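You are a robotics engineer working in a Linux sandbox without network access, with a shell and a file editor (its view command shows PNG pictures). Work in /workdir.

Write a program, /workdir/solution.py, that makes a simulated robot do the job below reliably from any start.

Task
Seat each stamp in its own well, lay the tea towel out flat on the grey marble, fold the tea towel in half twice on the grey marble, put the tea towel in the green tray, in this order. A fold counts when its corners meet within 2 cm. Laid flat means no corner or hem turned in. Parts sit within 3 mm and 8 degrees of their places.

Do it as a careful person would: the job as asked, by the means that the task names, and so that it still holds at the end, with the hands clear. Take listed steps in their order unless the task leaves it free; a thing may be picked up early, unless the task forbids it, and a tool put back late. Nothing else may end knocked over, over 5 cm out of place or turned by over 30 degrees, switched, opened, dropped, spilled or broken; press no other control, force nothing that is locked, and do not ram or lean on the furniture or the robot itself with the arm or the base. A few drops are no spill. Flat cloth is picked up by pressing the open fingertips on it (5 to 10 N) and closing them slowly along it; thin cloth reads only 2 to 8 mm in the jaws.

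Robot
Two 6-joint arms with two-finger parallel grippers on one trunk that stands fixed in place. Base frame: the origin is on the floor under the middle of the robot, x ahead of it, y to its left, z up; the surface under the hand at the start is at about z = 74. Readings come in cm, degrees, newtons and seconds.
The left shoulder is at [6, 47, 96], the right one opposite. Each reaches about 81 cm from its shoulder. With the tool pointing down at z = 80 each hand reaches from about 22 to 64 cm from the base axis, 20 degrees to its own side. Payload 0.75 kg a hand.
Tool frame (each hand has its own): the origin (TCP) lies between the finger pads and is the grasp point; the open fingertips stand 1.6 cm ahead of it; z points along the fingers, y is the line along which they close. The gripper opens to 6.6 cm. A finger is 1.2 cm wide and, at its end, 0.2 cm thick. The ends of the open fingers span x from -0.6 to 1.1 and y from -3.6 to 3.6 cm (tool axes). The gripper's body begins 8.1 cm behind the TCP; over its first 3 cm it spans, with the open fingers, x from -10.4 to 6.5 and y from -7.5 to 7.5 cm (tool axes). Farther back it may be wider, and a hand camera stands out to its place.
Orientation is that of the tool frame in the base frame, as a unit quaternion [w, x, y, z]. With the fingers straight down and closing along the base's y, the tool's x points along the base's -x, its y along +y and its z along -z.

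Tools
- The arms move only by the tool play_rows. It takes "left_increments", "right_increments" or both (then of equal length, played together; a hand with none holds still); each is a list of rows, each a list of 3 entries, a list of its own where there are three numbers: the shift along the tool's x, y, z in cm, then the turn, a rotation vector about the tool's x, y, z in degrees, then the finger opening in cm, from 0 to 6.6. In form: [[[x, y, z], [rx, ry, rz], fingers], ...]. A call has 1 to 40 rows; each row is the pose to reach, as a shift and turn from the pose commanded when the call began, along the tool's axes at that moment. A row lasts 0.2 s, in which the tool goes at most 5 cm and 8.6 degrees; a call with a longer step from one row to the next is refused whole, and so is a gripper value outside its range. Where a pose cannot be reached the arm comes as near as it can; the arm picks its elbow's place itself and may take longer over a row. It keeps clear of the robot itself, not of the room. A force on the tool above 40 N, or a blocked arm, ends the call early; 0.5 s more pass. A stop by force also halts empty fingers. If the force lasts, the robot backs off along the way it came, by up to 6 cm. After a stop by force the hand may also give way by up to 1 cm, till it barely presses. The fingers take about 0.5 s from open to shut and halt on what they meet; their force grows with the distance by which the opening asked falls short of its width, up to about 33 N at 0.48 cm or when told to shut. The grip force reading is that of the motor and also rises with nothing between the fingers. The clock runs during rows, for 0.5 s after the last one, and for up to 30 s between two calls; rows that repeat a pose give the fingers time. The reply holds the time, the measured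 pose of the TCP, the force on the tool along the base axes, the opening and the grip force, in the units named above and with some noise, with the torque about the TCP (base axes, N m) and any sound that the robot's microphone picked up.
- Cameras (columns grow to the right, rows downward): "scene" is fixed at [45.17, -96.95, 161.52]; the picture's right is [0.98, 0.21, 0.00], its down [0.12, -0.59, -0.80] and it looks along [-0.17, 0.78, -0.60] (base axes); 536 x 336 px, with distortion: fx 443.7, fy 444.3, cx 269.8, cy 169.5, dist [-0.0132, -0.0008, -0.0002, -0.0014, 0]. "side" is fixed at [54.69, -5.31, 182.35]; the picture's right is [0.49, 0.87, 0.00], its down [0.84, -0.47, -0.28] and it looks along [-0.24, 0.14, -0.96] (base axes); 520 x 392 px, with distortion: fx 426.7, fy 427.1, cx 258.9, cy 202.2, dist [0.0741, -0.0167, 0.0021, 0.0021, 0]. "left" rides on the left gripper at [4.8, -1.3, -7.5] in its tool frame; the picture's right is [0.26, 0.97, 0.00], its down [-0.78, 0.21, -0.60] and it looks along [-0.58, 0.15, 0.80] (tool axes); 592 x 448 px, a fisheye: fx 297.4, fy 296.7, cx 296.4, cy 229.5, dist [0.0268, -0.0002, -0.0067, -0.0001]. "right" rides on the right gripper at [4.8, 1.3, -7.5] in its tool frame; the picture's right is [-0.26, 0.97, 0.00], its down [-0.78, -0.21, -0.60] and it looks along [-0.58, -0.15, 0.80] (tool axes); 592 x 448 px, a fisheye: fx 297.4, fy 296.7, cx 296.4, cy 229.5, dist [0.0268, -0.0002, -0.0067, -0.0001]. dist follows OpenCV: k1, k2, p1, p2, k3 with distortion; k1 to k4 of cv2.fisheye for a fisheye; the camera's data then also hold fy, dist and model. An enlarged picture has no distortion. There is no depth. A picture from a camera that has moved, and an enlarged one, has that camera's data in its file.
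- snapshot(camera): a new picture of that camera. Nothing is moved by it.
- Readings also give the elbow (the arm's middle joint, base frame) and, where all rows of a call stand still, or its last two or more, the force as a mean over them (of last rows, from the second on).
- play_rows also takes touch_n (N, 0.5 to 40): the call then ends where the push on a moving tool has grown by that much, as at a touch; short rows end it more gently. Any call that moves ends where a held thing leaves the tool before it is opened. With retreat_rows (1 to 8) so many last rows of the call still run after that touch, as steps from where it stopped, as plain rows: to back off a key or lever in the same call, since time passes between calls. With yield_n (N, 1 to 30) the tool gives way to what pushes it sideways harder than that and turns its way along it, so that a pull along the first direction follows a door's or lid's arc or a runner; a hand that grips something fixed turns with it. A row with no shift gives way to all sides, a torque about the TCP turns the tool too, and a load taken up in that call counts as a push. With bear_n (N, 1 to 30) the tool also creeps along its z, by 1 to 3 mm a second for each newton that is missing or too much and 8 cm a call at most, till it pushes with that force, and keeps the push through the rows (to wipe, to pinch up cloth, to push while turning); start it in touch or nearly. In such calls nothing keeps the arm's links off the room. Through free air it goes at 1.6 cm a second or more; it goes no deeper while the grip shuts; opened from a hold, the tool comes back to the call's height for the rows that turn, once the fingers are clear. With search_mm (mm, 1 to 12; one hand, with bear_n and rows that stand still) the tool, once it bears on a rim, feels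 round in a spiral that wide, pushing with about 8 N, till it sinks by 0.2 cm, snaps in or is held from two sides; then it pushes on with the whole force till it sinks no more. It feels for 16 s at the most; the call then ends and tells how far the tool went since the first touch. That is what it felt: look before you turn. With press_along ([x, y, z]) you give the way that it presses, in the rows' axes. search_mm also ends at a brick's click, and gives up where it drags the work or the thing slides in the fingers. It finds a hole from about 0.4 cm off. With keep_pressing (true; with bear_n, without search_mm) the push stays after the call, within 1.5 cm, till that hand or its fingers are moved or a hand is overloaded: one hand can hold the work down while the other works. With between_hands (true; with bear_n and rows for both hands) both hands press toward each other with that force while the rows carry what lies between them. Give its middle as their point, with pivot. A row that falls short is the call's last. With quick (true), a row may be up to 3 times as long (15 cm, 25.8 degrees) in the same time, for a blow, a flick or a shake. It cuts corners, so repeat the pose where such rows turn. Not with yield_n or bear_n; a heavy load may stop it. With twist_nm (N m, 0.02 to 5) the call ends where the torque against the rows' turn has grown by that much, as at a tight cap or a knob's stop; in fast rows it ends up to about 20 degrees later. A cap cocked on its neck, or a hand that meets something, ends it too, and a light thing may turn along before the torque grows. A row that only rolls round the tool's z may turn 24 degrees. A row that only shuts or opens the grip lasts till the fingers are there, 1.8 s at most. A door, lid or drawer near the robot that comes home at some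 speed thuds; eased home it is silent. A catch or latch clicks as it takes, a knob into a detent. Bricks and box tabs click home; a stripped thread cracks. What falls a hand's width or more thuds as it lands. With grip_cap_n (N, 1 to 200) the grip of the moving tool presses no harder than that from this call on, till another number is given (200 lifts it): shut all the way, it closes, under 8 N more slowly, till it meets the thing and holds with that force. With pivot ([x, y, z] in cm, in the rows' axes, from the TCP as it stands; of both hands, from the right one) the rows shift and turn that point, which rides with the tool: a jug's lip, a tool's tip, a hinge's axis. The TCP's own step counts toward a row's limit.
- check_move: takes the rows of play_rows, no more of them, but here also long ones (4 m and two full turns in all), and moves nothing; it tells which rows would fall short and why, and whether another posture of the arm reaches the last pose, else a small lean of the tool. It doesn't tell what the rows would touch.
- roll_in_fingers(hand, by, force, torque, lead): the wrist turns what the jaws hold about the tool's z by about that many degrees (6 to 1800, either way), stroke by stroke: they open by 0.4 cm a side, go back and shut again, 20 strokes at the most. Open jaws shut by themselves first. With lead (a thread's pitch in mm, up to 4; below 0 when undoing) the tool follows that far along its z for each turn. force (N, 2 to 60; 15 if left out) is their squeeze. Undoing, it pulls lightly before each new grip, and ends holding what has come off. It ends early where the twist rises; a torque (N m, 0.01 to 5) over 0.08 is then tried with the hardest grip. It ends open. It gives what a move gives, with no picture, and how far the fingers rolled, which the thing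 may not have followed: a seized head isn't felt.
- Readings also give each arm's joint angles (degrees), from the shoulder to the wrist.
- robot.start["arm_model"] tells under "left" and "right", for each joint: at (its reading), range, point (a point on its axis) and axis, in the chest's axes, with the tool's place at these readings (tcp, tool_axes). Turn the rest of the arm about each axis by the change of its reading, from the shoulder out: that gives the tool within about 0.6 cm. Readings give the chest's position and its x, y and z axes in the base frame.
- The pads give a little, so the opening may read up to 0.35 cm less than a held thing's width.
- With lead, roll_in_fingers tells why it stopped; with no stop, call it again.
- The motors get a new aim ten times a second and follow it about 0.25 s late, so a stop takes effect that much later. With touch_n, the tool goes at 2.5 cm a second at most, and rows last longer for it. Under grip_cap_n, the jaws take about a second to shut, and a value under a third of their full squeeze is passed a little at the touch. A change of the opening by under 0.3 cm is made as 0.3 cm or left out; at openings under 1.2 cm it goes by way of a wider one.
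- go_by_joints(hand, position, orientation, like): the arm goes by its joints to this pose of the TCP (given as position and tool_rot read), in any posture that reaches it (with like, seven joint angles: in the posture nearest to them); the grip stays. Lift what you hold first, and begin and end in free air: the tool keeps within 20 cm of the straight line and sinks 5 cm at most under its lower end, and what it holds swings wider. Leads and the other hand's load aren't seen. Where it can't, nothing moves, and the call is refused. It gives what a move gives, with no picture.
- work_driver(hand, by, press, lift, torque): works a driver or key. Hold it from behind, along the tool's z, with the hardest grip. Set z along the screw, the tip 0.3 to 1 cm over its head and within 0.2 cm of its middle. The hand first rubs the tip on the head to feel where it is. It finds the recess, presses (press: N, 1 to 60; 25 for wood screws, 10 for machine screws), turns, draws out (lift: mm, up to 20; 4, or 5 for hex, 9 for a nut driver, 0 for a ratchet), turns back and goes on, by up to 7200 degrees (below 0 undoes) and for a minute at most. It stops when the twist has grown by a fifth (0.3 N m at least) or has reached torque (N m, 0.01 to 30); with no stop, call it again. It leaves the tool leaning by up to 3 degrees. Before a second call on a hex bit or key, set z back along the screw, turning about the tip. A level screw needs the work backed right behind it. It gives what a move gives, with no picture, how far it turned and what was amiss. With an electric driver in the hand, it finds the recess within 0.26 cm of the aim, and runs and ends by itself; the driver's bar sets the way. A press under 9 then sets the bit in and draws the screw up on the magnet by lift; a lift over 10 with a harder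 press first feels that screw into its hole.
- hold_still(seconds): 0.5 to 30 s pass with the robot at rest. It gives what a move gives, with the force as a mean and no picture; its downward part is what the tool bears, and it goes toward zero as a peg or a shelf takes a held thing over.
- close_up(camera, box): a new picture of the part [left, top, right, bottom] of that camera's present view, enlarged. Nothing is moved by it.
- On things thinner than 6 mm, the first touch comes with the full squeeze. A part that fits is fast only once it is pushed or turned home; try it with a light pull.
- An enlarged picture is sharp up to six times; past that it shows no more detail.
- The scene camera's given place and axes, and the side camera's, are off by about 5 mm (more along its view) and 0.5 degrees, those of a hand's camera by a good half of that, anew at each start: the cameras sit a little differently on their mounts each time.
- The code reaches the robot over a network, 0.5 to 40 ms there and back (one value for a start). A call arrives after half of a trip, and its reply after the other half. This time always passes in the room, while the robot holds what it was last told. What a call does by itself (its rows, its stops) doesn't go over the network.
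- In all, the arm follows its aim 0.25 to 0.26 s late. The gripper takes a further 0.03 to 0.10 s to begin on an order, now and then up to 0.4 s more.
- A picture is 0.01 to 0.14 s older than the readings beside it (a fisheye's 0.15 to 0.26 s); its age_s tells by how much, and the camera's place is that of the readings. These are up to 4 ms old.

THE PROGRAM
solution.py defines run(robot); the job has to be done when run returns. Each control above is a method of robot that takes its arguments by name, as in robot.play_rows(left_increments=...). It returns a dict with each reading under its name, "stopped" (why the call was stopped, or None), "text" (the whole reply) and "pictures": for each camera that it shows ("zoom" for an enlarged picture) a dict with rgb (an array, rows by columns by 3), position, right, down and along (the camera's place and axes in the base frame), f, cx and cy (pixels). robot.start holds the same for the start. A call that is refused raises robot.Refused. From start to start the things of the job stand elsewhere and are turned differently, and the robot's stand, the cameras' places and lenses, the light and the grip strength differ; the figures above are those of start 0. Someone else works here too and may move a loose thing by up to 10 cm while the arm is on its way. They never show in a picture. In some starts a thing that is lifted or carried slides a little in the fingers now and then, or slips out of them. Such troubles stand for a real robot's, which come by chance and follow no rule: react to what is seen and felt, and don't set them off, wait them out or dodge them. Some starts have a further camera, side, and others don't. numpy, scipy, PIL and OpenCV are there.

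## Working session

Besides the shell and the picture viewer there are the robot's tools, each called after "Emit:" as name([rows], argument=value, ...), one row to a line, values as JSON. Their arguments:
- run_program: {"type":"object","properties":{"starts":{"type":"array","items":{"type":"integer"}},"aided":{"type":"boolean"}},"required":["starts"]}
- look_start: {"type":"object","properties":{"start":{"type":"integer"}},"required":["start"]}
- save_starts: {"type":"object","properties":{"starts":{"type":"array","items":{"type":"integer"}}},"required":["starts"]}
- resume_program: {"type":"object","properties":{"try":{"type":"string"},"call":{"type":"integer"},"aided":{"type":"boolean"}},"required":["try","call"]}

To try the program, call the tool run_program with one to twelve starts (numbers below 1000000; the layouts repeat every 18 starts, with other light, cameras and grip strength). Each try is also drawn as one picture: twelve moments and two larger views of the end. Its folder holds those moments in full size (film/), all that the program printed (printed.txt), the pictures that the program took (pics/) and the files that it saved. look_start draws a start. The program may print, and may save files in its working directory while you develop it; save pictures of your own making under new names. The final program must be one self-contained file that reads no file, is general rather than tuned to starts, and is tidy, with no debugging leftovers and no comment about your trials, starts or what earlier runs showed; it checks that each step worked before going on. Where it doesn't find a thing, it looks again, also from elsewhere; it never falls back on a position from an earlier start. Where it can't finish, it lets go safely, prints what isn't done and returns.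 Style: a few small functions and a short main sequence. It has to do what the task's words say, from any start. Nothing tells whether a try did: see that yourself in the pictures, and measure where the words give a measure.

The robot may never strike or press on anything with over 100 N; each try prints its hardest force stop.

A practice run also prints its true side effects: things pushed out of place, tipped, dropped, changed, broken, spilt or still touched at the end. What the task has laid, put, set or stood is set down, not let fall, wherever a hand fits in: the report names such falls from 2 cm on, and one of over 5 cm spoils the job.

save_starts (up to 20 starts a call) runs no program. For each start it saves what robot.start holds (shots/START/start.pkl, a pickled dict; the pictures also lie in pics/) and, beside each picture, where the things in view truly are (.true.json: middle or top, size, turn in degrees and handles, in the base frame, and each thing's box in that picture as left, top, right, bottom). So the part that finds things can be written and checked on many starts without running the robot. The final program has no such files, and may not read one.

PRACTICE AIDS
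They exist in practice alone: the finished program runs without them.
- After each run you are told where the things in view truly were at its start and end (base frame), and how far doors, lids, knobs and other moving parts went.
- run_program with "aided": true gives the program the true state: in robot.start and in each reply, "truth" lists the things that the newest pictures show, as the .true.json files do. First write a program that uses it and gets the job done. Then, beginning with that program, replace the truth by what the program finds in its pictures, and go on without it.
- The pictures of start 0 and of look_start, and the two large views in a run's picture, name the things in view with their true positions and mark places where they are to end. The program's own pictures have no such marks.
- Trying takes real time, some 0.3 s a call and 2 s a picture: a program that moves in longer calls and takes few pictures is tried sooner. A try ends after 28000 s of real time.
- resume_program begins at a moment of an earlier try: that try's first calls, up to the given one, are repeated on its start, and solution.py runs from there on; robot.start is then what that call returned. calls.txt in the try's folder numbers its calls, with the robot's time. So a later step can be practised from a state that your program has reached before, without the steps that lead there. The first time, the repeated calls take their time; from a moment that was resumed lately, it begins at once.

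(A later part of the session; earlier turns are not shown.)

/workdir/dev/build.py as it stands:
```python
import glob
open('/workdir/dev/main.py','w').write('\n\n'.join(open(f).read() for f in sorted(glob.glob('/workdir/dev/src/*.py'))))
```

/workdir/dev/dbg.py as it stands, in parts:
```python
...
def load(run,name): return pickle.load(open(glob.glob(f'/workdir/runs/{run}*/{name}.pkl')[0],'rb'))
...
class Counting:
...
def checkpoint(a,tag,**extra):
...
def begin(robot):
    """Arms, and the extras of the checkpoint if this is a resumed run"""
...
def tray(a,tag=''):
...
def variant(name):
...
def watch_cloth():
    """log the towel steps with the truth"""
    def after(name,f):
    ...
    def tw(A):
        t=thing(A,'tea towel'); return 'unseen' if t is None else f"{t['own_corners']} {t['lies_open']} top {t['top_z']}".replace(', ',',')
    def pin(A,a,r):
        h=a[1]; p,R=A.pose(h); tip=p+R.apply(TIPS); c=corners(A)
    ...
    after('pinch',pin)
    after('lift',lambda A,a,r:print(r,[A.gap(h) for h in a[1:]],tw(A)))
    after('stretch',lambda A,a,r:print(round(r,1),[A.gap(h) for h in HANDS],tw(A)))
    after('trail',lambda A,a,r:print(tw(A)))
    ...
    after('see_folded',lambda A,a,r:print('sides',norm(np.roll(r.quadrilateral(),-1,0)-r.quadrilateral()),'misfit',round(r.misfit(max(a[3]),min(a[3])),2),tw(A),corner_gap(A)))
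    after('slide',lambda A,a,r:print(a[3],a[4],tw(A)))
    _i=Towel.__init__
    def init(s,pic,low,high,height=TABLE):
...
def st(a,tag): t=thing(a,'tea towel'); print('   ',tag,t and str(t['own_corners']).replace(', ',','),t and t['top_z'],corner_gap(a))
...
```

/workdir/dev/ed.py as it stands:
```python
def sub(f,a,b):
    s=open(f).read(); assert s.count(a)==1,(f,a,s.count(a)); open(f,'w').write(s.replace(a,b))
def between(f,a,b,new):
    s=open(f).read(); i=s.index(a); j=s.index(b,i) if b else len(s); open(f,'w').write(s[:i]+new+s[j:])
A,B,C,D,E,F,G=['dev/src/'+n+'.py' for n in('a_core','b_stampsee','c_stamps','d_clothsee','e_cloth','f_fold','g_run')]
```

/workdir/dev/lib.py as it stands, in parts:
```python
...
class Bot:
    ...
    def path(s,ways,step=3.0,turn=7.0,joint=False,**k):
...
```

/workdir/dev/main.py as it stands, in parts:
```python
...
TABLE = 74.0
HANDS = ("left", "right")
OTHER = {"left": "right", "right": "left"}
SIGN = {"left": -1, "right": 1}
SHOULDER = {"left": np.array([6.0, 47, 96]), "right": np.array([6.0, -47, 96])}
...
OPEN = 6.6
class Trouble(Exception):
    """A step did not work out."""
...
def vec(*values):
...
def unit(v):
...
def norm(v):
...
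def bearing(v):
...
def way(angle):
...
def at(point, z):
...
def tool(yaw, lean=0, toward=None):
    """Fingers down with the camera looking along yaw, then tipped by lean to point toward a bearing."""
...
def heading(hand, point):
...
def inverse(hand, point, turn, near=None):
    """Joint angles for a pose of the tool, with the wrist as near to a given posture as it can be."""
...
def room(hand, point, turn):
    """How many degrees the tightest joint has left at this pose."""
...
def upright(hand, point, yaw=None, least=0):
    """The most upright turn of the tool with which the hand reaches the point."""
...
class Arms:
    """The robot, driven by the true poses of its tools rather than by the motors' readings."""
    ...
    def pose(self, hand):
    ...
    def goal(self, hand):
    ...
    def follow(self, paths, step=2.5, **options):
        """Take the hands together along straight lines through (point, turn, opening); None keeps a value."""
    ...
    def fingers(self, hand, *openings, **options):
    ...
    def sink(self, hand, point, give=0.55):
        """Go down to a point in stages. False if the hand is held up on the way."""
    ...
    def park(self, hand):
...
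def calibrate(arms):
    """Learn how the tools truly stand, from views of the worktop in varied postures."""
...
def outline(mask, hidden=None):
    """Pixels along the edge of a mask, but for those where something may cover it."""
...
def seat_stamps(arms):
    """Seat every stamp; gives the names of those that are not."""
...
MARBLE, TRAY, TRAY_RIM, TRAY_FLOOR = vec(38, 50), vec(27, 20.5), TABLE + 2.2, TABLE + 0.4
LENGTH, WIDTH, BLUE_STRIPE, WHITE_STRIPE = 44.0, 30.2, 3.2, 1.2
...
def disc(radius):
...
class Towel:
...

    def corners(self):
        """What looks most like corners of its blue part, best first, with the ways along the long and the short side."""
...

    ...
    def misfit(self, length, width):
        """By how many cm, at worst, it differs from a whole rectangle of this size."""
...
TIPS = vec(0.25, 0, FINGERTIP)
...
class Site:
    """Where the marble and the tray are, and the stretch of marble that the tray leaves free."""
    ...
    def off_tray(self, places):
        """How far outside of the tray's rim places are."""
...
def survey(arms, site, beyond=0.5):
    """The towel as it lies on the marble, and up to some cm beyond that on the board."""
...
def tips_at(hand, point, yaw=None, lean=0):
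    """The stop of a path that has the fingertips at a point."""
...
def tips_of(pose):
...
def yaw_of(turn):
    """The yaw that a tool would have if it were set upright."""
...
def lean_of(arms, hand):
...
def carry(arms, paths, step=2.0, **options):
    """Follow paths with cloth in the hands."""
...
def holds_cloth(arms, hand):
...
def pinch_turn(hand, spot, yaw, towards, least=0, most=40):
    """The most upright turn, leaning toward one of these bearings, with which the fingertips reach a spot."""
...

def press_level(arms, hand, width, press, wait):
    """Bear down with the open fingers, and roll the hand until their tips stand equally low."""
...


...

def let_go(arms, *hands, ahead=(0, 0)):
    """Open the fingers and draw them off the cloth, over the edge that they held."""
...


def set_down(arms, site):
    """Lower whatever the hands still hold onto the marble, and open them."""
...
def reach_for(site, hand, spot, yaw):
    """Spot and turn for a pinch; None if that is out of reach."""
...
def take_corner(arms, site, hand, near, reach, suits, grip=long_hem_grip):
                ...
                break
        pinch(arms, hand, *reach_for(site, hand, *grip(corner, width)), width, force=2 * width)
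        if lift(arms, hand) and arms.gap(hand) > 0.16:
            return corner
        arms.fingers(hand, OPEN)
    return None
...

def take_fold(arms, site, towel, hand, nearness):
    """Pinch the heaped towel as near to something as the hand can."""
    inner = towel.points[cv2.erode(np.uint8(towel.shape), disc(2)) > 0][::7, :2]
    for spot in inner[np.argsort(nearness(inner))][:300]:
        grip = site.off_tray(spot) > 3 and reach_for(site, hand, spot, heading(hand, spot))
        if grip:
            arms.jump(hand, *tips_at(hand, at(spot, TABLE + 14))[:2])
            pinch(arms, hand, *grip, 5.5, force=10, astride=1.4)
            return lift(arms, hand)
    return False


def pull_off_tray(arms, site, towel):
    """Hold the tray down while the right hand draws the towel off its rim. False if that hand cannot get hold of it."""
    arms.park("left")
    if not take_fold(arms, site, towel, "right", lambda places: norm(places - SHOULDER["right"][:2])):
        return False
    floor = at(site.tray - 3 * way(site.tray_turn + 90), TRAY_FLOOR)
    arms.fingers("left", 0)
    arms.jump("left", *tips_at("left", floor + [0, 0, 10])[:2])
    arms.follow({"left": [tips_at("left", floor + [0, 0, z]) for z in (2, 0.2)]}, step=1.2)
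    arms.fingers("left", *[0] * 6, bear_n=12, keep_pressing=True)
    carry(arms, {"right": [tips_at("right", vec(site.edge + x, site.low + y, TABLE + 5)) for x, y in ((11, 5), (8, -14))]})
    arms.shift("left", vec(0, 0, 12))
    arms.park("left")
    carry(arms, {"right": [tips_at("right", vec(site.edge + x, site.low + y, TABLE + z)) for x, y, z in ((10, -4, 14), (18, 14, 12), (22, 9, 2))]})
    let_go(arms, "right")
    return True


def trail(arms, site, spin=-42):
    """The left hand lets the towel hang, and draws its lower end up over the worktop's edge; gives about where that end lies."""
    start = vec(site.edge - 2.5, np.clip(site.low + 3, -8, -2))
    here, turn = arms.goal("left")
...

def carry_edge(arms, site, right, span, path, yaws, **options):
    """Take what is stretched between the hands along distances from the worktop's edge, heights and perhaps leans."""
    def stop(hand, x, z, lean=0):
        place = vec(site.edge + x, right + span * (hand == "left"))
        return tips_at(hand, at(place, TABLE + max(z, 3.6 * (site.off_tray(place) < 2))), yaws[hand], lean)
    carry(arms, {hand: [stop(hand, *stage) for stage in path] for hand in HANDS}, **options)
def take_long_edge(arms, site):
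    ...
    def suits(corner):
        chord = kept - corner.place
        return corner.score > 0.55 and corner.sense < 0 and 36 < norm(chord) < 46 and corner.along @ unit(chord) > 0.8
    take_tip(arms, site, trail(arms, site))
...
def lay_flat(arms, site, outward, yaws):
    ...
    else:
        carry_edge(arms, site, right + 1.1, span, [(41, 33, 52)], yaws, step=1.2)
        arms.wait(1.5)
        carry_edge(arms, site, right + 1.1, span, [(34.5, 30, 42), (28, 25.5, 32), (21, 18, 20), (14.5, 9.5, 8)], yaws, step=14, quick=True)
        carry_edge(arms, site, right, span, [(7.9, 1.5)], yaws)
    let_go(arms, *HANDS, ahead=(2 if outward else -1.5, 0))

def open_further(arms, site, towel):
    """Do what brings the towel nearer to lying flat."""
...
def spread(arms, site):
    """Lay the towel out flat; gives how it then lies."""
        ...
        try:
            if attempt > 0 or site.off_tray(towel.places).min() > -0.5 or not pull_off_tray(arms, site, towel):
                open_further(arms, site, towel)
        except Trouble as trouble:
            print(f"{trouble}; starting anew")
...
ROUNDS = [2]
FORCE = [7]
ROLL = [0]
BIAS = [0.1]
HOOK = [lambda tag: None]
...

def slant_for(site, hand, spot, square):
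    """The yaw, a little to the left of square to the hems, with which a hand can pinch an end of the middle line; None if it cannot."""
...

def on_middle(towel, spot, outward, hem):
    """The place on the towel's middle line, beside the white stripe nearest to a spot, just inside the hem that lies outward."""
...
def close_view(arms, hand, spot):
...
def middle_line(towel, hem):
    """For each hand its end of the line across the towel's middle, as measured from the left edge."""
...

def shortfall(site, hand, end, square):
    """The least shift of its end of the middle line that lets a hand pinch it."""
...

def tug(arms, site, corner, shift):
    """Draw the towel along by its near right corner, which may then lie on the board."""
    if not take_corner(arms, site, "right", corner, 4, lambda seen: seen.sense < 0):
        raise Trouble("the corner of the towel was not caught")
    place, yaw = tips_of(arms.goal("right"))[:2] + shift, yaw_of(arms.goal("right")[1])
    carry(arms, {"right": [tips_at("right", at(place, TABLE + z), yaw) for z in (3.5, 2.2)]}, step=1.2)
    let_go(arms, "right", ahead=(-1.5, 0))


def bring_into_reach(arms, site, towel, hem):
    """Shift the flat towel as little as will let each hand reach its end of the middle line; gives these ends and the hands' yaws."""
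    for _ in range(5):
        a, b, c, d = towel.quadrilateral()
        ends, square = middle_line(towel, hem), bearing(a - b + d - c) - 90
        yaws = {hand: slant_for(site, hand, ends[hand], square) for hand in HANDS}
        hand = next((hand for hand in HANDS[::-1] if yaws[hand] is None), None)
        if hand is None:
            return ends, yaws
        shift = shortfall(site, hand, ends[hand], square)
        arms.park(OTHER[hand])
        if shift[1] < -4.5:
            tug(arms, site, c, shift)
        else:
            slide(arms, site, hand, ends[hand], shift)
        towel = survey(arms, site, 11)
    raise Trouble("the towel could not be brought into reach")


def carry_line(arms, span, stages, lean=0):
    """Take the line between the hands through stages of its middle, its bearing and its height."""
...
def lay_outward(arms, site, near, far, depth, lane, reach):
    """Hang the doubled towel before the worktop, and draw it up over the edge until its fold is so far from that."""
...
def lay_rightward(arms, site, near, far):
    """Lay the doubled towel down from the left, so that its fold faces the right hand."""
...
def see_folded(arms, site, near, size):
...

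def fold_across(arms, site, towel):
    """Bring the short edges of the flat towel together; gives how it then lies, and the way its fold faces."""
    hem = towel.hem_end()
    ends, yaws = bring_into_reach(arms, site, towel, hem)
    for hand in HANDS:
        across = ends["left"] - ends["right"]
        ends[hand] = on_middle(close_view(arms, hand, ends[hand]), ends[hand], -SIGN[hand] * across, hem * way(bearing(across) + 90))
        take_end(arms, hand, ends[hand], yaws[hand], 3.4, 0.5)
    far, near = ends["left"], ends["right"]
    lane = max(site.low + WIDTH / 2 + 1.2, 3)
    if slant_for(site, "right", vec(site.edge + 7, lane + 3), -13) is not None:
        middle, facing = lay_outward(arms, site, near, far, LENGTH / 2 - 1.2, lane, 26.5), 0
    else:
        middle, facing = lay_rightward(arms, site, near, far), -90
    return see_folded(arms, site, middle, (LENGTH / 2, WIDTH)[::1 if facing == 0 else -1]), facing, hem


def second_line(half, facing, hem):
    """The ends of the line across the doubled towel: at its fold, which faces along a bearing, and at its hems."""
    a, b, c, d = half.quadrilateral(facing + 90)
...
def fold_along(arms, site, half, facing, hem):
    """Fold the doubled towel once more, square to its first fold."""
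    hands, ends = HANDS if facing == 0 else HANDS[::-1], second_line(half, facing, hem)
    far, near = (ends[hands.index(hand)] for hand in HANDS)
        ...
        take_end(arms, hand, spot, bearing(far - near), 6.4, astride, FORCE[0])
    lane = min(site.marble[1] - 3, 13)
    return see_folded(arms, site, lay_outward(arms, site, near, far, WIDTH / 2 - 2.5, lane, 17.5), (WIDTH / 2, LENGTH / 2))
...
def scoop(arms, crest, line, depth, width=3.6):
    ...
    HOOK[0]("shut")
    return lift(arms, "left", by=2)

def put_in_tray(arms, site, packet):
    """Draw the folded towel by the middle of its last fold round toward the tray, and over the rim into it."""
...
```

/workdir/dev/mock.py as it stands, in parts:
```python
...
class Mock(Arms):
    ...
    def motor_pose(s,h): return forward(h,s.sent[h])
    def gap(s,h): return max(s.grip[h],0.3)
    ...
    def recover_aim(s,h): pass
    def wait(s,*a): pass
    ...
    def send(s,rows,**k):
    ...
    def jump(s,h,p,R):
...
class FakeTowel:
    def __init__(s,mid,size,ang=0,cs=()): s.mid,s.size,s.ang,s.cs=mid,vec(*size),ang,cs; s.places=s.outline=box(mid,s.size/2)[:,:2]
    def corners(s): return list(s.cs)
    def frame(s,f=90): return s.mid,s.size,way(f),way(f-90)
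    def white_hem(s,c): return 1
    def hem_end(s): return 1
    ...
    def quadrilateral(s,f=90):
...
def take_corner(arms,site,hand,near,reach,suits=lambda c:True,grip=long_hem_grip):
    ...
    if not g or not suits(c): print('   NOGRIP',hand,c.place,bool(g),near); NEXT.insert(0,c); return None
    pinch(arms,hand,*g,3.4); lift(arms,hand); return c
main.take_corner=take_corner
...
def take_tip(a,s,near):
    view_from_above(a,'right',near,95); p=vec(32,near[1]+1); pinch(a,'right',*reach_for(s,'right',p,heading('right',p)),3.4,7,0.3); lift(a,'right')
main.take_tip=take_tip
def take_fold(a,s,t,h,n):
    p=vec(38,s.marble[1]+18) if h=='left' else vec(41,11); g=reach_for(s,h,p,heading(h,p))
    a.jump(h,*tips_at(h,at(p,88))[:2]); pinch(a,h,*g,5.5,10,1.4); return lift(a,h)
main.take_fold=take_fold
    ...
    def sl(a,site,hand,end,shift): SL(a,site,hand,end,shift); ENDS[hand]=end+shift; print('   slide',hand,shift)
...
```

```bash
cd /workdir; python3 dev/build.py; cat > /tmp/r.py <<'E'
import sys; sys.path.insert(0,'/workdir/dev')
from main import *
for lean,x in ((20,27.5),(28,28.5),(32,29),(36,29.5),(40,30.7),(44,32)):
    out=[]
    for yaw in (0,5,10,15,20,25,30,40):
        R=tool(yaw,lean,yaw); y=max([y for y in np.arange(0,30,0.1) if room('right',vec(x,y,74)-R.apply(TIPS),R)>=4] or [0]); out.append(f'{yaw}:{y:.1f}')
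    print(lean,x,*out)
import json,glob
for s in (108,109,110,116):
    t=json.load(open(glob.glob(f'/workdir/shots/{s}/pics/*scene*.true.json')[0]))
    for k in (t if isinstance(t,list) else t['things']):
        if any(w in k['name'] for w in('holder','tray','board','marble','towel')): print(s,{a:b for a,b in k.items() if a!='box'})
E
python3 /tmp/r.py | cut -c1-300; ls runs/077_start72/dbg | head -80 | tr '\n' ' '; grep -n "pull_off\|survey" runs/077_start72/log.txt | cut -c1-250
```

```text
20 27.5 0:9.7 5:10.3 10:10.9 15:11.4 20:12.0 25:12.5 30:13.0 40:13.8
28 28.5 0:9.8 5:10.7 10:11.5 15:12.3 20:13.1 25:13.8 30:14.5 40:15.7
32 29 0:9.8 5:10.7 10:11.7 15:12.6 20:13.5 25:14.3 30:15.0 40:16.4
36 29.5 0:9.6 5:10.7 10:11.7 15:12.7 20:13.7 25:14.6 30:15.5 40:17.0
40 30.7 0:9.2 5:10.4 10:11.5 15:12.6 20:13.7 25:14.7 30:15.7 40:17.3
44 32 0:8.7 5:10.0 10:11.2 15:12.4 20:13.6 25:14.7 30:15.7 40:17.4
108 {'name': 'tea towel', 'centre': [40.2, 24.0, 75.6], 'corners': [[30.2, 30.5, 74.2], [40.7, 9.8, 74.1], [46.6, 13.8, 74.1], [43.5, 34.8, 75.3]], 'top_z': 79.0, 'own_corners': [[40.7, 9.8, 74.1], [46.1, 22.7, 74.1], [33.3, 34.6, 74.1], [37.0, 27.4, 76.8]], 'lies_open': 0.24}
108 {'name': 'grey marble', 'top': [41.0, 15.0, 74.0], 'size': [50.0, 38.0], 'yaw': -90.0}
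108 {'name': 'towel tray', 'top': [39.9, 46.5, 74.4], 'size': [19.1, 25.6], 'yaw': -97.0}
108 {'name': 'drying board', 'centre': [40.5, -21.5, 74.5], 'size': [22.0, 33.0, 1.0], 'yaw': -90.0, 'tilt': 0, 'foot_top_z': [74.0, 75.0]}
108 {'name': 'stamp holder', 'centre': [50.8, -21.5, 75.8], 'size': [20.8, 11.6, 1.7], 'yaw': -90.0, 'tilt': 0, 'foot_top_z': [75.0, 76.7]}
108 {'name': 'green tray', 'centre': [39.9, 46.5, 75.1], 'size': [20.5, 27.0, 2.2], 'yaw': -97.0, 'tilt': 0, 'foot_top_z': [74.0, 76.2]}
109 {'name': 'tea towel', 'centre': [39.9, 30.8, 75.8], 'corners': [[35.5, 22.6, 75.3], [44.6, 18.5, 74.1], [47.8, 35.1, 74.7], [34.7, 44.7, 75.2]], 'top_z': 81.6, 'own_corners': [[41.3, 16.2, 74.1], [45.8, 30.3, 74.1], [33.0, 41.7, 74.1], [35.0, 32.3, 75.6]], 'lies_open': 0.21}
109 {'name': 'grey marble', 'top': [41.0, 25.0, 74.0], 'size': [50.0, 38.0], 'yaw': -90.0}
109 {'name': 'towel tray', 'top': [39.2, 56.6, 74.4], 'size': [19.1, 25.6], 'yaw': -83.0}
109 {'name': 'drying board', 'centre': [40.5, -11.5, 74.5], 'size': [22.0, 33.0, 1.0], 'yaw': -90.0, 'tilt': 0, 'foot_top_z': [74.0, 75.0]}
109 {'name': 'stamp holder', 'centre': [50.8, -11.5, 75.8], 'size': [20.8, 11.6, 1.7], 'yaw': -90.0, 'tilt': 0, 'foot_top_z': [75.0, 76.7]}
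109 {'name': 'green tray', 'centre': [39.2, 56.6, 75.1], 'size': [20.5, 27.0, 2.2], 'yaw': -83.0, 'tilt': 0, 'foot_top_z': [74.0, 76.2]}
110 {'name': 'tea towel', 'centre': [37.9, 28.4, 75.8], 'corners': [[29.4, 36.4, 74.1], [39.0, 15.1, 74.1], [44.3, 18.5, 75.1], [38.6, 39.4, 75.1]], 'top_z': 79.9, 'own_corners': [[39.0, 15.1, 74.1], [43.9, 29.3, 74.1], [32.1, 39.6, 74.1], [32.9, 31.1, 76.6]], 'lies_open': 0.2}
110 {'name': 'grey marble', 'top': [41.0, 25.0, 74.0], 'size': [50.0, 38.0], 'yaw': -90.0}
110 {'name': 'towel tray', 'top': [39.6, 56.6, 74.4], 'size': [19.1, 25.6], 'yaw': -78.0}
110 {'name': 'drying board', 'centre': [40.5, -11.5, 74.5], 'size': [22.0, 33.0, 1.0], 'yaw': -90.0, 'tilt': 0, 'foot_top_z': [74.0, 75.0]}
110 {'name': 'stamp holder', 'centre': [50.8, -11.5, 75.8], 'size': [20.8, 11.6, 1.7], 'yaw': -90.0, 'tilt': 0, 'foot_top_z': [75.0, 76.7]}
110 {'name': 'green tray', 'centre': [39.6, 56.6, 75.1], 'size': [20.5, 27.0, 2.2], 'yaw': -78.0, 'tilt': 0, 'foot_top_z': [74.0, 76.2]}
116 {'name': 'tea towel', 'centre': [36.1, 6.6, 76.0], 'corners': [[30.1, 19.8, 74.1], [38.2, -7.8, 74.1], [43.5, -3.8, 74.5], [42.8, 15.6, 74.8]], 'top_z': 80.0, 'own_corners': [[38.2, -7.8, 74.1], [41.7, 5.4, 74.1], [28.4, 16.1, 74.1], [32.7, 9.0, 77.0]], 'lies_open': 0.21}
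116 {'name': 'grey marble', 'top': [41.0, 5.0, 74.0], 'size': [50.0, 38.0], 'yaw': -90.0}
116 {'name': 'towel tray', 'top': [40.8, 36.4, 74.4], 'size': [19.1, 25.6], 'yaw': -88.0}
116 {'name': 'drying board', 'centre': [40.5, -31.5, 74.5], 'size': [22.0, 33.0, 1.0], 'yaw': -90.0, 'tilt': 0, 'foot_top_z': [74.0, 75.0]}
116 {'name': 'green tray', 'centre': [40.8, 36.4, 75.1], 'size': [20.5, 27.0, 2.2], 'yaw': -88.0, 'tilt': 0, 'foot_top_z': [74.0, 76.2]}
116 {'name': 'stamp holder', 'centre': [50.8, -31.5, 75.8], 'size': [20.8, 11.6, 1.7], 'yaw': -90.0, 'tilt': 0, 'foot_top_z': [75.0, 76.7]}
001.pkl 001_survey.jpg 002.pkl 002_survey.jpg 003.pkl 003_take_corner.jpg 004.pkl 004_take_tip.jpg 005.pkl 005_take_long_edge.jpg 006.pkl 006_take_corner.jpg 007.pkl 007_take_corner.jpg 008.pkl 008_take_corner.jpg 009.pkl 009_survey.jpg 010.pkl 010_take_corner.jpg 011.pkl 011_survey.jpg 4:[63s/99] survey sides [18.67 20.98 20.76 15.79] misfit 18.56 18.56 hem -1 [[40.7,9.8,74.1],[46.1,22.7,74.1],[33.3,34.6,74.1],[37.0,27.4,76.8]] 0.24 top 79.0
7:[311s/465] survey sides [18.62 21.02 20.69 15.85] misfit 18.6 18.6 hem -1 [[40.7,9.8,74.1],[46.1,22.7,74.1],[33.3,34.6,74.1],[37.0,27.4,76.8]] 0.24 top 79.0
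8:[314s/469] pull_off_tray False [[40.7,9.8,74.1],[46.1,22.7,74.1],[33.3,34.6,74.1],[37.0,27.4,76.8]] 0.24 top 79.0
32:[480s/1057] survey sides [40.8  29.19 43.12 31.24] misfit 1.54 12.42 hem 1 [[26.1,33.8,74.7],[24.1,-8.0,76.6],[53.7,-10.4,74.6],[56.6,31.8,74.2]] 0.93 top 77.4
38:[528s/1195] survey sides [17.92 15.83 28.62 13.21] misfit 19.14 19.14 hem -1 [[51.3,26.9,75.0],[28.0,6.6,74.5],[38.4,7.4,75.4],[51.1,17.1,77.5]] 0.24 top 81.0
```

```bash
cd /workdir; cp -r dev/src dev/src_077; cat > /tmp/e1.py <<'E'
import sys; sys.path.insert(0,'/workdir/dev')
from ed import *
between(E,'def press_level(','def let_go(','''def come_down(arms, hand, spot, turn, width, astride=0):
    """Bring the open fingertips just over a spot. Unless they are to stand astride something so many cm high,
    they come down shut and open at the bottom, which pushes overhanging folds aside."""
    point = at(spot - 0.3 * way(heading(hand, spot)), TABLE + 0.6 + astride) - turn.apply(TIPS)
    over = point + [0, 0, 5]
    high = at(over, max(arms.goal(hand)[0][2], over[2]))
    coming = turn if room(hand, high, turn) >= 3 else upright(hand, high, yaw_of(turn))
    arms.follow({hand: [(high, coming, width if astride else 0.6), (over, turn, None)]})
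    if not arms.sink(hand, point, 1.3 + astride):
        raise Trouble("the fingers met something beside the towel")
    arms.fingers(hand, width, width)


def levelled(arms, hand):
    """Motor angles that roll the hand until its fingertips stand equally low."""
    point, turn = arms.motor_pose(hand)
    return inverse(hand, point, turn * Rot.from_rotvec([arms.pose(hand)[1].apply([0, 1, 0])[2], 0, 0]), arms.sent[hand])


def pinch(arms, hands, force, wait=5):
    """Press the open fingertips evenly on the cloth, and close them along it."""
    press = dict(bear_n=force, press_along=unit(sum(arms.goal(hand)[1].inv().apply([0, 0, -1]) for hand in hands)).tolist())
    arms.send({hand: [np.r_[arms.sent[hand], arms.grip[hand]]] * wait for hand in hands}, **press)
    for _ in range(3):
        if all(abs(arms.pose(hand)[1].apply([0, 1, 0])[2]) < 0.003 for hand in hands):
            break
        arms.send({hand: [np.r_[levelled(arms, hand), arms.grip[hand]]] * 2 for hand in hands}, **press)
    HOOK[0]("pressed")
    for _ in range(3):
        if arms.send({hand: [np.r_[arms.sent[hand], share * arms.gap(hand)] for share in (0.67, 0.33, 0, 0)] for hand in hands}, **press):
            break
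    arms.grip.update(dict.fromkeys(hands, 0))


def lift(arms, hands, by=3):
    """Raise the pinched cloth a little. False if a hand comes up empty."""
    arms.follow({hand: [(arms.goal(hand)[0] + [0, 0, by], None, None)] for hand in hands}, step=1)
    for hand in HANDS:
        arms.recover_aim(hand)
    return all(holds_cloth(arms, hand) for hand in hands)


def pick_up(arms, hand, spot, turn, width, astride=0):
    """Pinch the cloth at a spot and lift it. False if the hand comes up empty."""
    come_down(arms, hand, spot, turn, width, astride)
    pinch(arms, [hand], min(2 * width, 10), 5 + round(4 * astride))
    return lift(arms, [hand])


def slide(arms, hand, spot, shift):
    """Press on the towel with shut fingers, and draw it a little way along."""
    start, stop = at(spot, TABLE - 0.2), at(spot + shift, TABLE - 0.2)
    arms.park(OTHER[hand])
    arms.fingers(hand, 0)
    arms.jump(hand, *tips_at(hand, start + [0, 0, 10])[:2])
    arms.follow({hand: [tips_at(hand, point) for point in (start + [0, 0, 2], start, stop, stop + [0, 0, 3])]}, step=1.2)
    arms.follow({hand: [(*tips_at(hand, stop + [0, 0, 12])[:2], OPEN)]})


''')
sub(E,'''        pinch(arms, hand, *reach_for(site, hand, *grip(corner, width)), width, force=2 * width)
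        if lift(arms, hand) and arms.gap(hand) > 0.16:
            return corner
''','''        if pick_up(arms, hand, *reach_for(site, hand, *grip(corner, width)), width) and arms.gap(hand) > 0.135:
            return corner
''')
between(E,'def take_fold(','def trail(','''def take_fold(arms, site, towel, hand, nearness):
    """Pinch the heaped towel as near to something as the hand can."""
    for spot in sorted(towel.inner(), key=nearness)[:300]:
        grip = site.off_tray(spot) > 3 and reach_for(site, hand, spot, heading(hand, spot))
        if grip:
            arms.jump(hand, *tips_at(hand, at(spot, TABLE + 14))[:2])
            return pick_up(arms, hand, *grip, 5.5, astride=1.4)
    return False


def pull_off_tray(arms, site, towel):
    """Hold the tray back with the left hand while the right hand draws the towel off its rim."""
    def distance(spot):
        return norm(spot - SHOULDER["right"][:2])
    spot = min(towel.inner(), key=distance)
    if distance(spot) > 65:
        slide(arms, "left", spot, (62 - distance(spot)) * way(heading("right", spot)))
        towel = survey(arms, site)
    arms.park("left")
    if not take_fold(arms, site, towel, "right", distance):
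        raise Trouble("the towel could not be drawn off the tray")
    wall = at(site.tray + (TRAY[1] / 2 - 2.2) * way(site.tray_turn + 90), TRAY_FLOOR)
    arms.jump("left", *tips_at("left", wall + [0, 0, 10], site.tray_turn - 90)[:2])
    arms.follow({"left": [tips_at("left", wall + [0, 0, z], site.tray_turn - 90) for z in (3, 0.3)]}, step=1.2)
    carry(arms, {"right": [tips_at("right", vec(site.edge + x, site.low + y, TABLE + 6)) for x, y in ((11, 5), (8, -16))]})
    HOOK[0]("pulled")
    arms.shift("left", vec(0, 0, 12))
    arms.park("left")
    carry(arms, {"right": [tips_at("right", vec(site.edge + x, site.low + y, TABLE + z)) for x, y, z in ((10, -4, 14), (18, 14, 12), (22, 9, 2))]})
    let_go(arms, "right")


''')
sub(E,'''        if grip:
            pinch(arms, "right", *grip, width, force=2 * width, astride=0.3)
            if lift(arms, "right"):
                return
            arms.fingers("right", OPEN)
''','''        if grip and pick_up(arms, "right", *grip, width, astride=0.3):
            return
        arms.fingers("right", OPEN)
''')
sub(E,'''def carry_edge(arms, site, right, span, path, yaws, **options):
    """Take what is stretched between the hands along distances from the worktop's edge, heights and perhaps leans."""
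    def stop(hand, x, z, lean=0):
        place = vec(site.edge + x, right + span * (hand == "left"))
''','''def carry_edge(arms, site, right, span, path, yaws, line=90, **options):
    """Take what is stretched between the hands along distances from the worktop's edge, heights and perhaps leans."""
    def stop(hand, x, z, lean=0):
        place = vec(site.edge + x, right) + span * way(line) * (hand == "left")
''')
sub(E,'''        carry_edge(arms, site, right + 1.1, span, [(41, 33, 52)], yaws, step=1.2)
        arms.wait(1.5)
        carry_edge(arms, site, right + 1.1, span, [(34.5, 30, 42), (28, 25.5, 32), (21, 18, 20), (14.5, 9.5, 8)], yaws, step=14, quick=True)
        carry_edge(arms, site, right, span, [(7.9, 1.5)], yaws)
''','''        carry_edge(arms, site, right + 1.4, span, [(41, 33, 52)], yaws, step=1.2)
        arms.wait(1.5)
        carry_edge(arms, site, right + 1.4, span, [(35, 30, 42), (28.5, 25.5, 32), (22, 18, 20), (15.5, 9.5, 8)], yaws, step=14, quick=True)
        carry_edge(arms, site, site.low + 1.4, span, [(9.0, 1.5)], yaws, line=91.8)
''')
sub(E,'corner.score > 0.55 and corner.sense < 0','corner.score > 0.48 and corner.sense < 0')
sub(E,'''            if attempt > 0 or site.off_tray(towel.places).min() > -0.5 or not pull_off_tray(arms, site, towel):
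                open_further(arms, site, towel)
''','''            on_tray = attempt == 0 and site.off_tray(towel.places).min() < -0.5
            (pull_off_tray if on_tray else open_further)(arms, site, towel)
''')
sub(E,'ROLL = [0]\n','')
sub(E,'BIAS = [0.1]','BIAS = [0.0]')
sub(E,'FORCE = [7]','FORCE = [10]')
sub(D,'''    def corners(self):''','''    def inner(self):
        """Places well inside of its outline."""
        return self.points[cv2.erode(np.uint8(self.shape), disc(2)) > 0][::7, :2]

    def corners(self):''')
between(F,'def slant_for(','def on_middle(','''def ridge_turn(site, hand, spot, yaw):
    """The turn with which a hand pinches up a ridge along a bearing, leaning clear of the robot's body; None if it cannot."""
    most = min(8.7 * (spot[0] - site.edge - 5.3), 40)
    return pinch_turn(hand, spot, yaw, [yaw], 8 * (hand == "right"), most)


def slant_for(site, hand, spot, square):
    """The least yaw to the left of square to the hems with which a hand can pinch an end of the middle line; None if it cannot."""
    return next((square + slant for slant in range(9, 20, 2) if ridge_turn(site, hand, spot, square + slant) is not None), None)


def take_line(arms, site, ends, yaw, width, force):
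    """Pinch up a ridge at both ends of a fold's line at once, and ease it off the marble."""
    turns = {hand: ridge_turn(site, hand, ends[hand], yaw) for hand in HANDS}
    if any(turn is None for turn in turns.values()):
        raise Trouble("the towel lies out of reach")
    for hand in HANDS:
        arms.jump(hand, *tips_at(hand, at(ends[hand] - 1.5 * SIGN[hand] * way(yaw), TABLE + 9), yaw, 12 * (hand == "right"))[:2])
        come_down(arms, hand, ends[hand], turns[hand], width, 0.4)
    pinch(arms, HANDS, force, 7)
    if not lift(arms, HANDS, by=1.2):
        raise Trouble("the fingers did not catch the towel")


''')
between(F,'def shortfall(','def carry_line(','''def tug(arms, site, corner, shift):
    """Swing the towel round by its near right corner, which may then lie on the board."""
    arms.park("left")
    if not take_corner(arms, site, "right", corner, 4, lambda seen: seen.sense < 0):
        raise Trouble("the corner of the towel was not caught")
    place, yaw = tips_of(arms.goal("right"))[:2], yaw_of(arms.goal("right")[1])
    stages = ((0.3, 3.5), (0.9, 4.5), (1, 2.3))
    carry(arms, {"right": [tips_at("right", at(place + share * shift, TABLE + z), yaw + 1.5 * share * norm(shift)) for share, z in stages]}, 1.2)
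    let_go(arms, "right", ahead=(-1.5, 0))


def bring_into_reach(arms, site, towel, hem):
    """Shift the flat towel as little as will let the right hand reach the near end of its middle line; gives that line's ends."""
    for _ in range(4):
        ends = middle_line(towel, hem)
        near, square = ends["right"], bearing(ends["left"] - ends["right"])
        shifts = [vec(max(site.edge + 8.5 - near[0], 0) * (by > 0), -by) for by in np.arange(0, 14, 0.5)]
        shift = next((shift for shift in shifts if slant_for(site, "right", near + shift + [0, 0.3], square) is not None), shifts[-1])
        if not shift.any():
            return ends
        if shift[1] < -4.5:
            tug(arms, site, towel.quadrilateral()[2], shift[1] * vec(-1.05, 1))
        else:
            slide(arms, "right", np.maximum(near - [0, 7], [site.edge + 7, site.low + 2]), shift - [0, 0.7])
        towel = survey(arms, site, 11)
    raise Trouble("the towel could not be brought into reach")


''')
between(F,'def fold_across(','def second_line(','''def fold_across(arms, site, towel):
    """Bring the short edges of the flat towel together; gives how it then lies, and the way its fold faces."""
    hem = towel.hem_end()
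    ends = bring_into_reach(arms, site, towel, hem)
    square = bearing(ends["left"] - ends["right"])
    for hand in HANDS[::-1]:
        arms.park(OTHER[hand])
        ends[hand] = on_middle(close_view(arms, hand, ends[hand]), ends[hand], -SIGN[hand] * way(square), hem * way(square + 90))
    far, near = ends["left"], ends["right"]
    take_line(arms, site, ends, slant_for(site, "right", near, square) or square + 23, 3.4, 8)
    lane = max(site.low + WIDTH / 2 + 2.4, 3)
    if lane < 10:
        middle, facing = lay_outward(arms, site, near, far, LENGTH / 2 - 1.2, lane, 27), 0
    else:
        middle, facing = lay_rightward(arms, site, near, far), -90
    return see_folded(arms, site, middle, (LENGTH / 2, WIDTH)[::1 if facing == 0 else -1]), facing, hem


''')
between(F,'''    hands, ends = HANDS if facing == 0''','''    lane = min(site.marble[1] - 3, 13)''','''    far, near = second_line(half, facing, hem)[::1 if facing == 0 else -1]
    take_line(arms, site, {"left": far, "right": near}, bearing(far - near), 6.4, FORCE[0])
''')
sub(F,'return lift(arms, "left", by=2)','return lift(arms, ["left"], by=2)')
E
python3 /tmp/e1.py && python3 dev/build.py && sed -n 80,140p dev/mock.py
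```

```text
    except Trouble as e: print('TROUBLE',e)
    for near in (1,0):
        x=27 if near else 56; E=[C((x,low+44),-90,1 if near else -1),C((x,low+1.5),90,-1 if near else 1)]
        print('  edge',near); NEXT[:]=E[::-1]; a=Mock()
        try: open_further(a,s,FakeTowel(vec(40,yc+1),(4,30),cs=E))
        except (Trouble,Exception) as e: print('TROUBLE',repr(e))
    print('  shake'); a=Mock(); shake_out(a,s,None)
    if yc==15: print('  tray'); a=Mock(); pull_off_tray(a,s,None)
    print('  folds'); a=Mock(); a.park('right')
    main.close_view=lambda a,h,p:(view_from_above(a,h,p,88),FakeTowel(p,(4.4,4.4)))[1]
    main.on_middle=lambda t,p,o,h:p
    ENDS={'right':vec(28.5,s.middle+0.4),'left':vec(54.7,s.middle)}
    main.middle_line=lambda t,h:dict(ENDS)
    SL=globals().setdefault('SL',main.slide); TG=globals().setdefault('TG',main.tug)
    def sl(a,site,hand,end,shift): SL(a,site,hand,end,shift); ENDS[hand]=end+shift; print('   slide',hand,shift)
    def tg(a,site,c,shift): NEXT[:]=[C(c,90,-1)]; TG(a,site,c,shift); ENDS['right']=ENDS['right']+shift; print('   tug',c,shift)
    main.slide=sl; main.tug=tg; FT=FakeTowel(vec(41.8,s.middle),(31,42.8)); main.survey=lambda *k:FT
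    main.see_folded=lambda a,s,near,size:(a.park('right'),FakeTowel(near,size))[1]
    main.find_tray=lambda a,n:(n,0); main.Towel=lambda *k:None
    try:
        half,facing,hem=fold_across(a,s,FT); print('   half',half.mid,facing); pk=fold_along(a,s,half,facing,hem); put_in_tray(a,s,pk); print('  ok',pk.mid)
    except Trouble as e: print('TROUBLE',e)
```

```bash
cd /workdir; cat > /tmp/e2.py <<'E'
import sys; sys.path.insert(0,'/workdir/dev')
from ed import *
sub(F,'''    for hand in HANDS[::-1]:
        arms.park(OTHER[hand])
        ends[hand] = on''','''    for hand in HANDS:
        ends[hand] = on''')
M='dev/mock.py'
sub(M,"pinch(arms,hand,*g,3.4); lift(arms,hand); return c","pick_up(arms,hand,*g,3.4); return c")
sub(M,"pinch(a,'right',*reach_for(s,'right',p,heading('right',p)),3.4,7,0.3); lift(a,'right')","pick_up(a,'right',*reach_for(s,'right',p,heading('right',p)),3.4,0.3)")
sub(M,"pinch(a,h,*g,5.5,10,1.4); return lift(a,h)","return pick_up(a,h,*g,5.5,1.4)")
sub(M,"vec(41,11); g=","vec(38,7); g=")
sub(M,"pull_off_tray(a,s,None)","main.survey=lambda *k:None; pull_off_tray(a,s,FakeTowel(vec(42,23),(1,20)))")
sub(M,"    def corners(s): return list(s.cs)","    def corners(s): return list(s.cs)\n    def inner(s): return s.places")
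sub(M,"ENDS={'right':vec(28.5,s.middle+0.4),'left':vec(54.7,s.middle)}","ENDS={'right':vec(29.3,s.middle-0.9),'left':vec(55.3,s.middle)}")
sub(M,"def sl(a,site,hand,end,shift): SL(a,site,hand,end,shift); ENDS[hand]=end+shift;","def sl(a,hand,end,shift): SL(a,hand,end,shift); ENDS[hand]=ENDS[hand]+shift;")
sub(M,"ENDS['right']=ENDS['right']+shift;","ENDS['right']=vec(32,13.5); ENDS['left']=vec(56.3,23);")
sub(M,"main.slide=sl; main.tug=tg;","main.slide=sl; main.tug=tg; TL=globals().setdefault('TL',main.take_line); main.take_line=lambda a,s,e,y,*k:(print('   line',e,round(y)),TL(a,s,e,y,*k),print('   leans',[round(lean_of(a,h)) for h in HANDS]));")
sub(M,"    if yc==15: print('  tray');","    if yc==15: main.slide=globals().setdefault('SL',main.slide); print('  tray');")
Dg='dev/dbg.py'
between(Dg,"    def pin(A,a,r):","    after('stretch'","""    SPOT={}
    def cd(A,a,r): SPOT[a[1]]=(a[2],a[4]); print('spot',a[2].round(1),'yaw',round(yaw_of(a[3])),'z miss',round(tips_of(A.pose(a[1]))[2]-74,1))
    after('come_down',cd)
    def pin(A,a,r):
        for i,h in enumerate(a[1]):
            p,R=A.pose(h); tip=p+R.apply(TIPS); c=corners(A)
            print(('[%ds/0] pinch '%A.read['time'] if i else '')+h,'spot',SPOT[h][0].round(1),'miss',(tip-at(SPOT[h][0],74)).round(1),'lean',round(np.degrees(np.arccos(-R.apply([0,0,1])[2]))),'w',SPOT[h][1],'gap',A.gap(h),'roll',round(np.degrees(R.apply([0,1,0])[2]),2),'' if c is None else f'nearest c{norm(c-tip).argmin()} {norm(c-tip).min():.1f}',str(c.tolist()).replace(', ',',') if c is not None and i else '')
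    after('pinch',pin)
    after('lift',lambda A,a,r:print(r,[A.gap(h) for h in a[1]],tw(A)))
""")
sub(Dg,"print(a[3],a[4],tw(A)))\n    _i","print(a[2],a[3],tw(A)))\n    _i")
E
python3 /tmp/e2.py && python3 dev/build.py && python3 dev/mock.py
```

```text
yc 15
  left over 0
  edge 1
  edge 0
  shake
  tray
  folds
   line {'right': array([29.3, 12.4]), 'left': array([55.3, 13.3])} 15
   leans [6, 32]
   half [37.6  7.5] 0
   line {'left': array([45.5,  7.5]), 'right': array([27.1,  7.5])} 0
   leans [0, 8]
   NEAR ['send', 'carry_line'] 18.6
   NEAR ['send', 'carry_line'] 18.2
  ok [32.2 12. ]
yc 25
   KEEPOUT ['send', 'let_go'] left 0.5 [26.5 41.4 78.4]
   KEEPOUT ['send', 'let_go'] left 0.5 [26.5 41.4 78.4]
  left over 0
  edge 1
   KEEPOUT ['send', 'let_go'] left 0.8 [26.2 41.2 78.4]
   KEEPOUT ['send', 'let_go'] left 0.8 [26.2 41.2 78.4]
  edge 0
   NOGRIP right [56. 44.] False [31. 13.]
  shake
  folds
   tug [26.3  1.9] [ 9.5 -9. ]
   line {'right': array([32. , 13.5]), 'left': array([56.3, 23. ])} 30
   leans [0, 28]
   half [40.  12.5] -90
   line {'left': array([40., 23.]), 'right': array([40. ,  4.6])} 90
   leans [0, 12]
  ok [32.2 13. ]
yc 5
  left over 0
  edge 1
  edge 0
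  shake
  folds
   line {'right': array([29.3,  2.4]), 'left': array([55.3,  3.3])} 11
TROUBLE the towel lies out of reach
```

```bash
cd /workdir; cat > /tmp/r.py <<'E'
import sys; sys.path.insert(0,'/workdir/dev')
from main import *
for y in (2,3.3,5,13):
    out=[]
    for yaw in (-5,0,5,10,15,20):
        xs=[x for x in np.arange(40,62,0.2) if pinch_turn('left',vec(x,y),yaw,[yaw],0,40) is not None]; out.append(f'{yaw}:{max(xs):.1f}')
    print(y,*out)
E
python3 /tmp/r.py; grep -n "survey" runs/077_start80/log.txt runs/076_start62/log.txt | cut -c1-250
```

```text
2 -5:56.6 0:55.0 5:53.4 10:51.6 15:49.6 20:47.8
3.3 -5:58.0 0:56.6 5:55.2 10:53.4 15:51.6 20:49.8
5 -5:59.8 0:58.6 5:57.2 10:55.6 15:54.0 20:52.2
13 -5:61.8 0:61.8 5:61.8 10:61.8 15:61.8 20:61.0
runs/077_start80/log.txt:4:[62s/98] survey sides [23.34 13.14 21.49 14.91] misfit 16.39 16.39 hem 1 [[38.2,-7.8,74.1],[41.7,5.4,74.1],[28.4,16.1,74.1],[32.7,9.0,77.0]] 0.21 top 80.0
runs/077_start80/log.txt:5:[70s/110] survey sides [23.63 12.92 21.51 14.75] misfit 16.37 16.37 hem 1 [[38.2,-7.8,74.1],[41.7,5.4,74.1],[28.4,16.1,74.1],[32.7,9.0,77.0]] 0.21 top 80.0
runs/077_start80/log.txt:26:[226s/659] survey sides [43.95 29.59 42.59 31.42] misfit 1.73 12.56 hem 1 [[26.1,24.7,74.3],[27.9,-18.5,74.1],[55.6,-20.2,75.0],[56.8,24.1,74.1]] 0.97 top 76.5
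runs/077_start80/log.txt:39:[316s/969] survey sides [46.27 15.97 48.51 14.44] misfit 12.13 11.21 hem 1 [[51.8,26.5,74.9],[56.8,-10.3,74.1],[53.7,-19.3,76.2],[45.7,0.2,74.1]] 0.3 top 76.9
runs/076_start62/log.txt:5:[63s/94] survey sides [24.02 11.85 21.76 13.93] misfit 16.19 16.19 hem 1 [[38.2,-7.8,74.1],[41.7,5.4,74.1],[28.4,16.1,74.1],[32.6,9.0,77.0]] 0.21 top 80.0
runs/076_start62/log.txt:6:[70s/106] survey sides [23.74 11.59 22.06 13.99] misfit 15.95 15.95 hem 1 [[38.2,-7.8,74.1],[41.7,5.4,74.1],[28.4,16.1,74.1],[32.6,9.0,77.0]] 0.21 top 80.0
runs/076_start62/log.txt:18:[164s/400] survey sides [40.37 16.07 42.86 28.19] misfit 10.87 10.07 hem 1 [[53.1,-20.5,75.3],[30.1,16.5,74.1],[53.0,24.8,76.8],[41.2,-5.0,74.2]] 0.6 top 76.9
runs/076_start62/log.txt:37:[290s/756] survey sides [43.25 30.81 41.65 30.87] misfit 0.88 12.13 hem -1 [[26.9,-19.3,75.8],[25.8,23.4,74.8],[56.1,24.6,74.1],[57.2,-19.9,74.6]] 0.98 top 75.8
runs/076_start62/log.txt:41:[308s/786] survey sides [40.78 30.87 41.86 30.62] misfit 1.55 12.13 hem -1 [[31.0,-18.6,75.6],[24.8,23.6,74.1],[55.4,27.0,74.1],[61.2,-14.2,74.6]] 0.94 top 76.2
runs/076_start62/log.txt:44:[324s/813] survey sides [38.44 31.09 42.3  30.15] misfit 3.35 12.3 hem -1 [[33.7,-17.9,75.6],[24.6,23.9,74.1],[55.4,26.9,74.1],[63.3,-11.1,74.6]] 0.92 top 76.9
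runs/076_start62/log.txt:47:[339s/837] survey sides [37.64 31.14 42.39 30.2 ] misfit 3.97 12.34 hem -1 [[34.5,-17.6,75.6],[24.6,24.0,74.1],[55.4,26.9,74.1],[64.0,-10.0,74.6]] 0.91 top 76.7
runs/076_start62/log.txt:50:[354s/861] survey sides [37.11 31.2  42.48 30.19] misfit 4.37 12.38 hem -1 [[35.0,-17.5,75.6],[24.6,24.0,74.1],[55.4,26.9,74.2],[64.3,-9.4,74.6]] 0.9 top 76.6
runs/076_start62/log.txt:53:[370s/880] survey sides [36.81 31.21 42.48 30.09] misfit 4.61 12.39 hem -1 [[35.3,-17.4,75.6],[24.6,24.0,74.1],[55.4,26.9,74.2],[64.5,-8.9,74.6]] 0.9 top 76.5
```

```bash
cd /workdir; cat > /tmp/e3.py <<'E'
import sys; sys.path.insert(0,'/workdir/dev')
from ed import *
sub(F,'''    far, near = ends["left"], ends["right"]
    take_line(arms, site, ends, slant_for(site, "right", near, square) or square + 23, 3.4, 8)
''','''    near, yaw = ends["right"], slant_for(site, ends["right"], square, 25)
    fars = ends["left"] - np.outer(np.arange(0, 7, 0.5), unit(ends["left"] - near))
    far = next((far for far in fars if ridge_turn(site, "left", far, yaw) is not None), fars[-1])
    take_line(arms, site, near, far, yaw, 3.4, 8)
''')
between(F,'def slant_for(','    turns = {hand: ridge','''def slant_for(site, spot, square, most):
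    """The least yaw to the left of square to the hems with which the right hand can pinch at a spot, or else the greatest."""
    return next((square + slant for slant in range(9, most, 2) if ridge_turn(site, "right", spot, square + slant) is not None), square + most)


def take_line(arms, site, near, far, yaw, width, force):
    """Pinch up a ridge at both ends of a fold's line at once, and ease it off the marble."""
    ends = {"left": far, "right": near}
''')
sub(F,'if slant_for(site, "right", near + shift + [0, 0.3], square) is not None)','if slant_for(site, near + shift + [0, 0.3], square, 21) < square + 21)')
sub(F,'take_line(arms, site, {"left": far, "right": near}, bearing','take_line(arms, site, near, far, bearing')
sub('dev/mock.py',"lambda a,s,e,y,*k:(print('   line',e,round(y)),TL(a,s,e,y,*k)","lambda a,s,e,f,y,*k:(print('   line',e,f,round(y)),TL(a,s,e,f,y,*k)")
E
python3 /tmp/e3.py && cat > dev/src/g_run.py <<'E'
# ---------------------------------------------------------------- the job

def fold_and_put_away(arms, site):
    """One go at the towel, from however it lies."""
    towel = spread(arms, site)
    half, facing, hem = fold_across(arms, site, towel)
    if half.misfit(WIDTH, LENGTH / 2 - 0.6) > 3.5:
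        raise Trouble("the first fold came out crooked")
    packet = fold_along(arms, site, half, facing, hem)
    if packet.misfit(LENGTH / 2 - 0.3, WIDTH / 2 + 0.3) > 3.5:
        raise Trouble("the second fold came out crooked")
    put_in_tray(arms, site, packet)


def put_towel_away(arms):
    """Spread the towel, fold it and lay it in the tray, anew if a step fails. True once that is done."""
    site = Site(arms)
    for _ in range(2):
        try:
            fold_and_put_away(arms, site)
            return True
        except Trouble as trouble:
            print(f"{trouble}; starting anew")
            set_down(arms, site)
    return False


def run(robot):
    arms, undone = Arms(robot), ["the stamps", "the towel"]
    try:
        calibrate(arms)
        undone[:1] = [f"the {name} stamp" for name in seat_stamps(arms)]
        if put_towel_away(arms):
            undone.pop()
    except (Trouble, robot.Refused) as trouble:
        print(trouble)
    for hand in HANDS:
        arms.fingers(hand, OPEN, OPEN)
        arms.park(hand)
    print("not done: " + ", ".join(undone) if undone else "done")
E
python3 dev/build.py && python3 dev/mock.py | tail -12
cat > solution.py <<'E'
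import sys; sys.path.insert(0,'/workdir/dev')
from dbg import *
def run(robot):
    a,cp=begin(robot); watch_cloth(); v=variant('r079')
    main.HOOK[0]=lambda tag:(st(a,tag),tray(a) if tag=='pulled' else None)
    try:
        main.calibrate(a); site=main.Site(a)
        if site.marble[1]>20 or site.off_tray(main.survey(a,site).places).min()<-0.5:
            print('stamps',main.seat_stamps(a)); checkpoint(a,'stamps',site=site)
            if site.marble[1]<20: main.ROUNDS[0]=2
        t=main.spread(a,site); checkpoint(a,'flat',site=site,towel=t)
        half,facing,hem=main.fold_across(a,site,t); checkpoint(a,'half',site=site,half=half,facing=facing,hem=hem)
        pk=main.fold_along(a,site,half,facing,hem); checkpoint(a,'packet',site=site,packet=pk)
        main.put_in_tray(a,site,pk); st(a,'end'); tray(a)
    except Trouble as e: print('TROUBLE',e)
E
```

```text
   NEAR ['send', 'sink'] 18.5
   NEAR ['send', 'pinch'] 18.3
   NEAR ['send', 'pinch'] 18.3
   NEAR ['send', 'lift'] 18.3
   leans [36, 8]
   NEAR ['send', 'carry_line'] 18.7
   half [37.6  3. ] 0
   line [27.1  3. ] [45.5  3. ] 0
   leans [4, 8]
   NEAR ['send', 'carry_line'] 17.1
   NEAR ['send', 'carry_line'] 16.9
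  ok [32.2  2. ]
```

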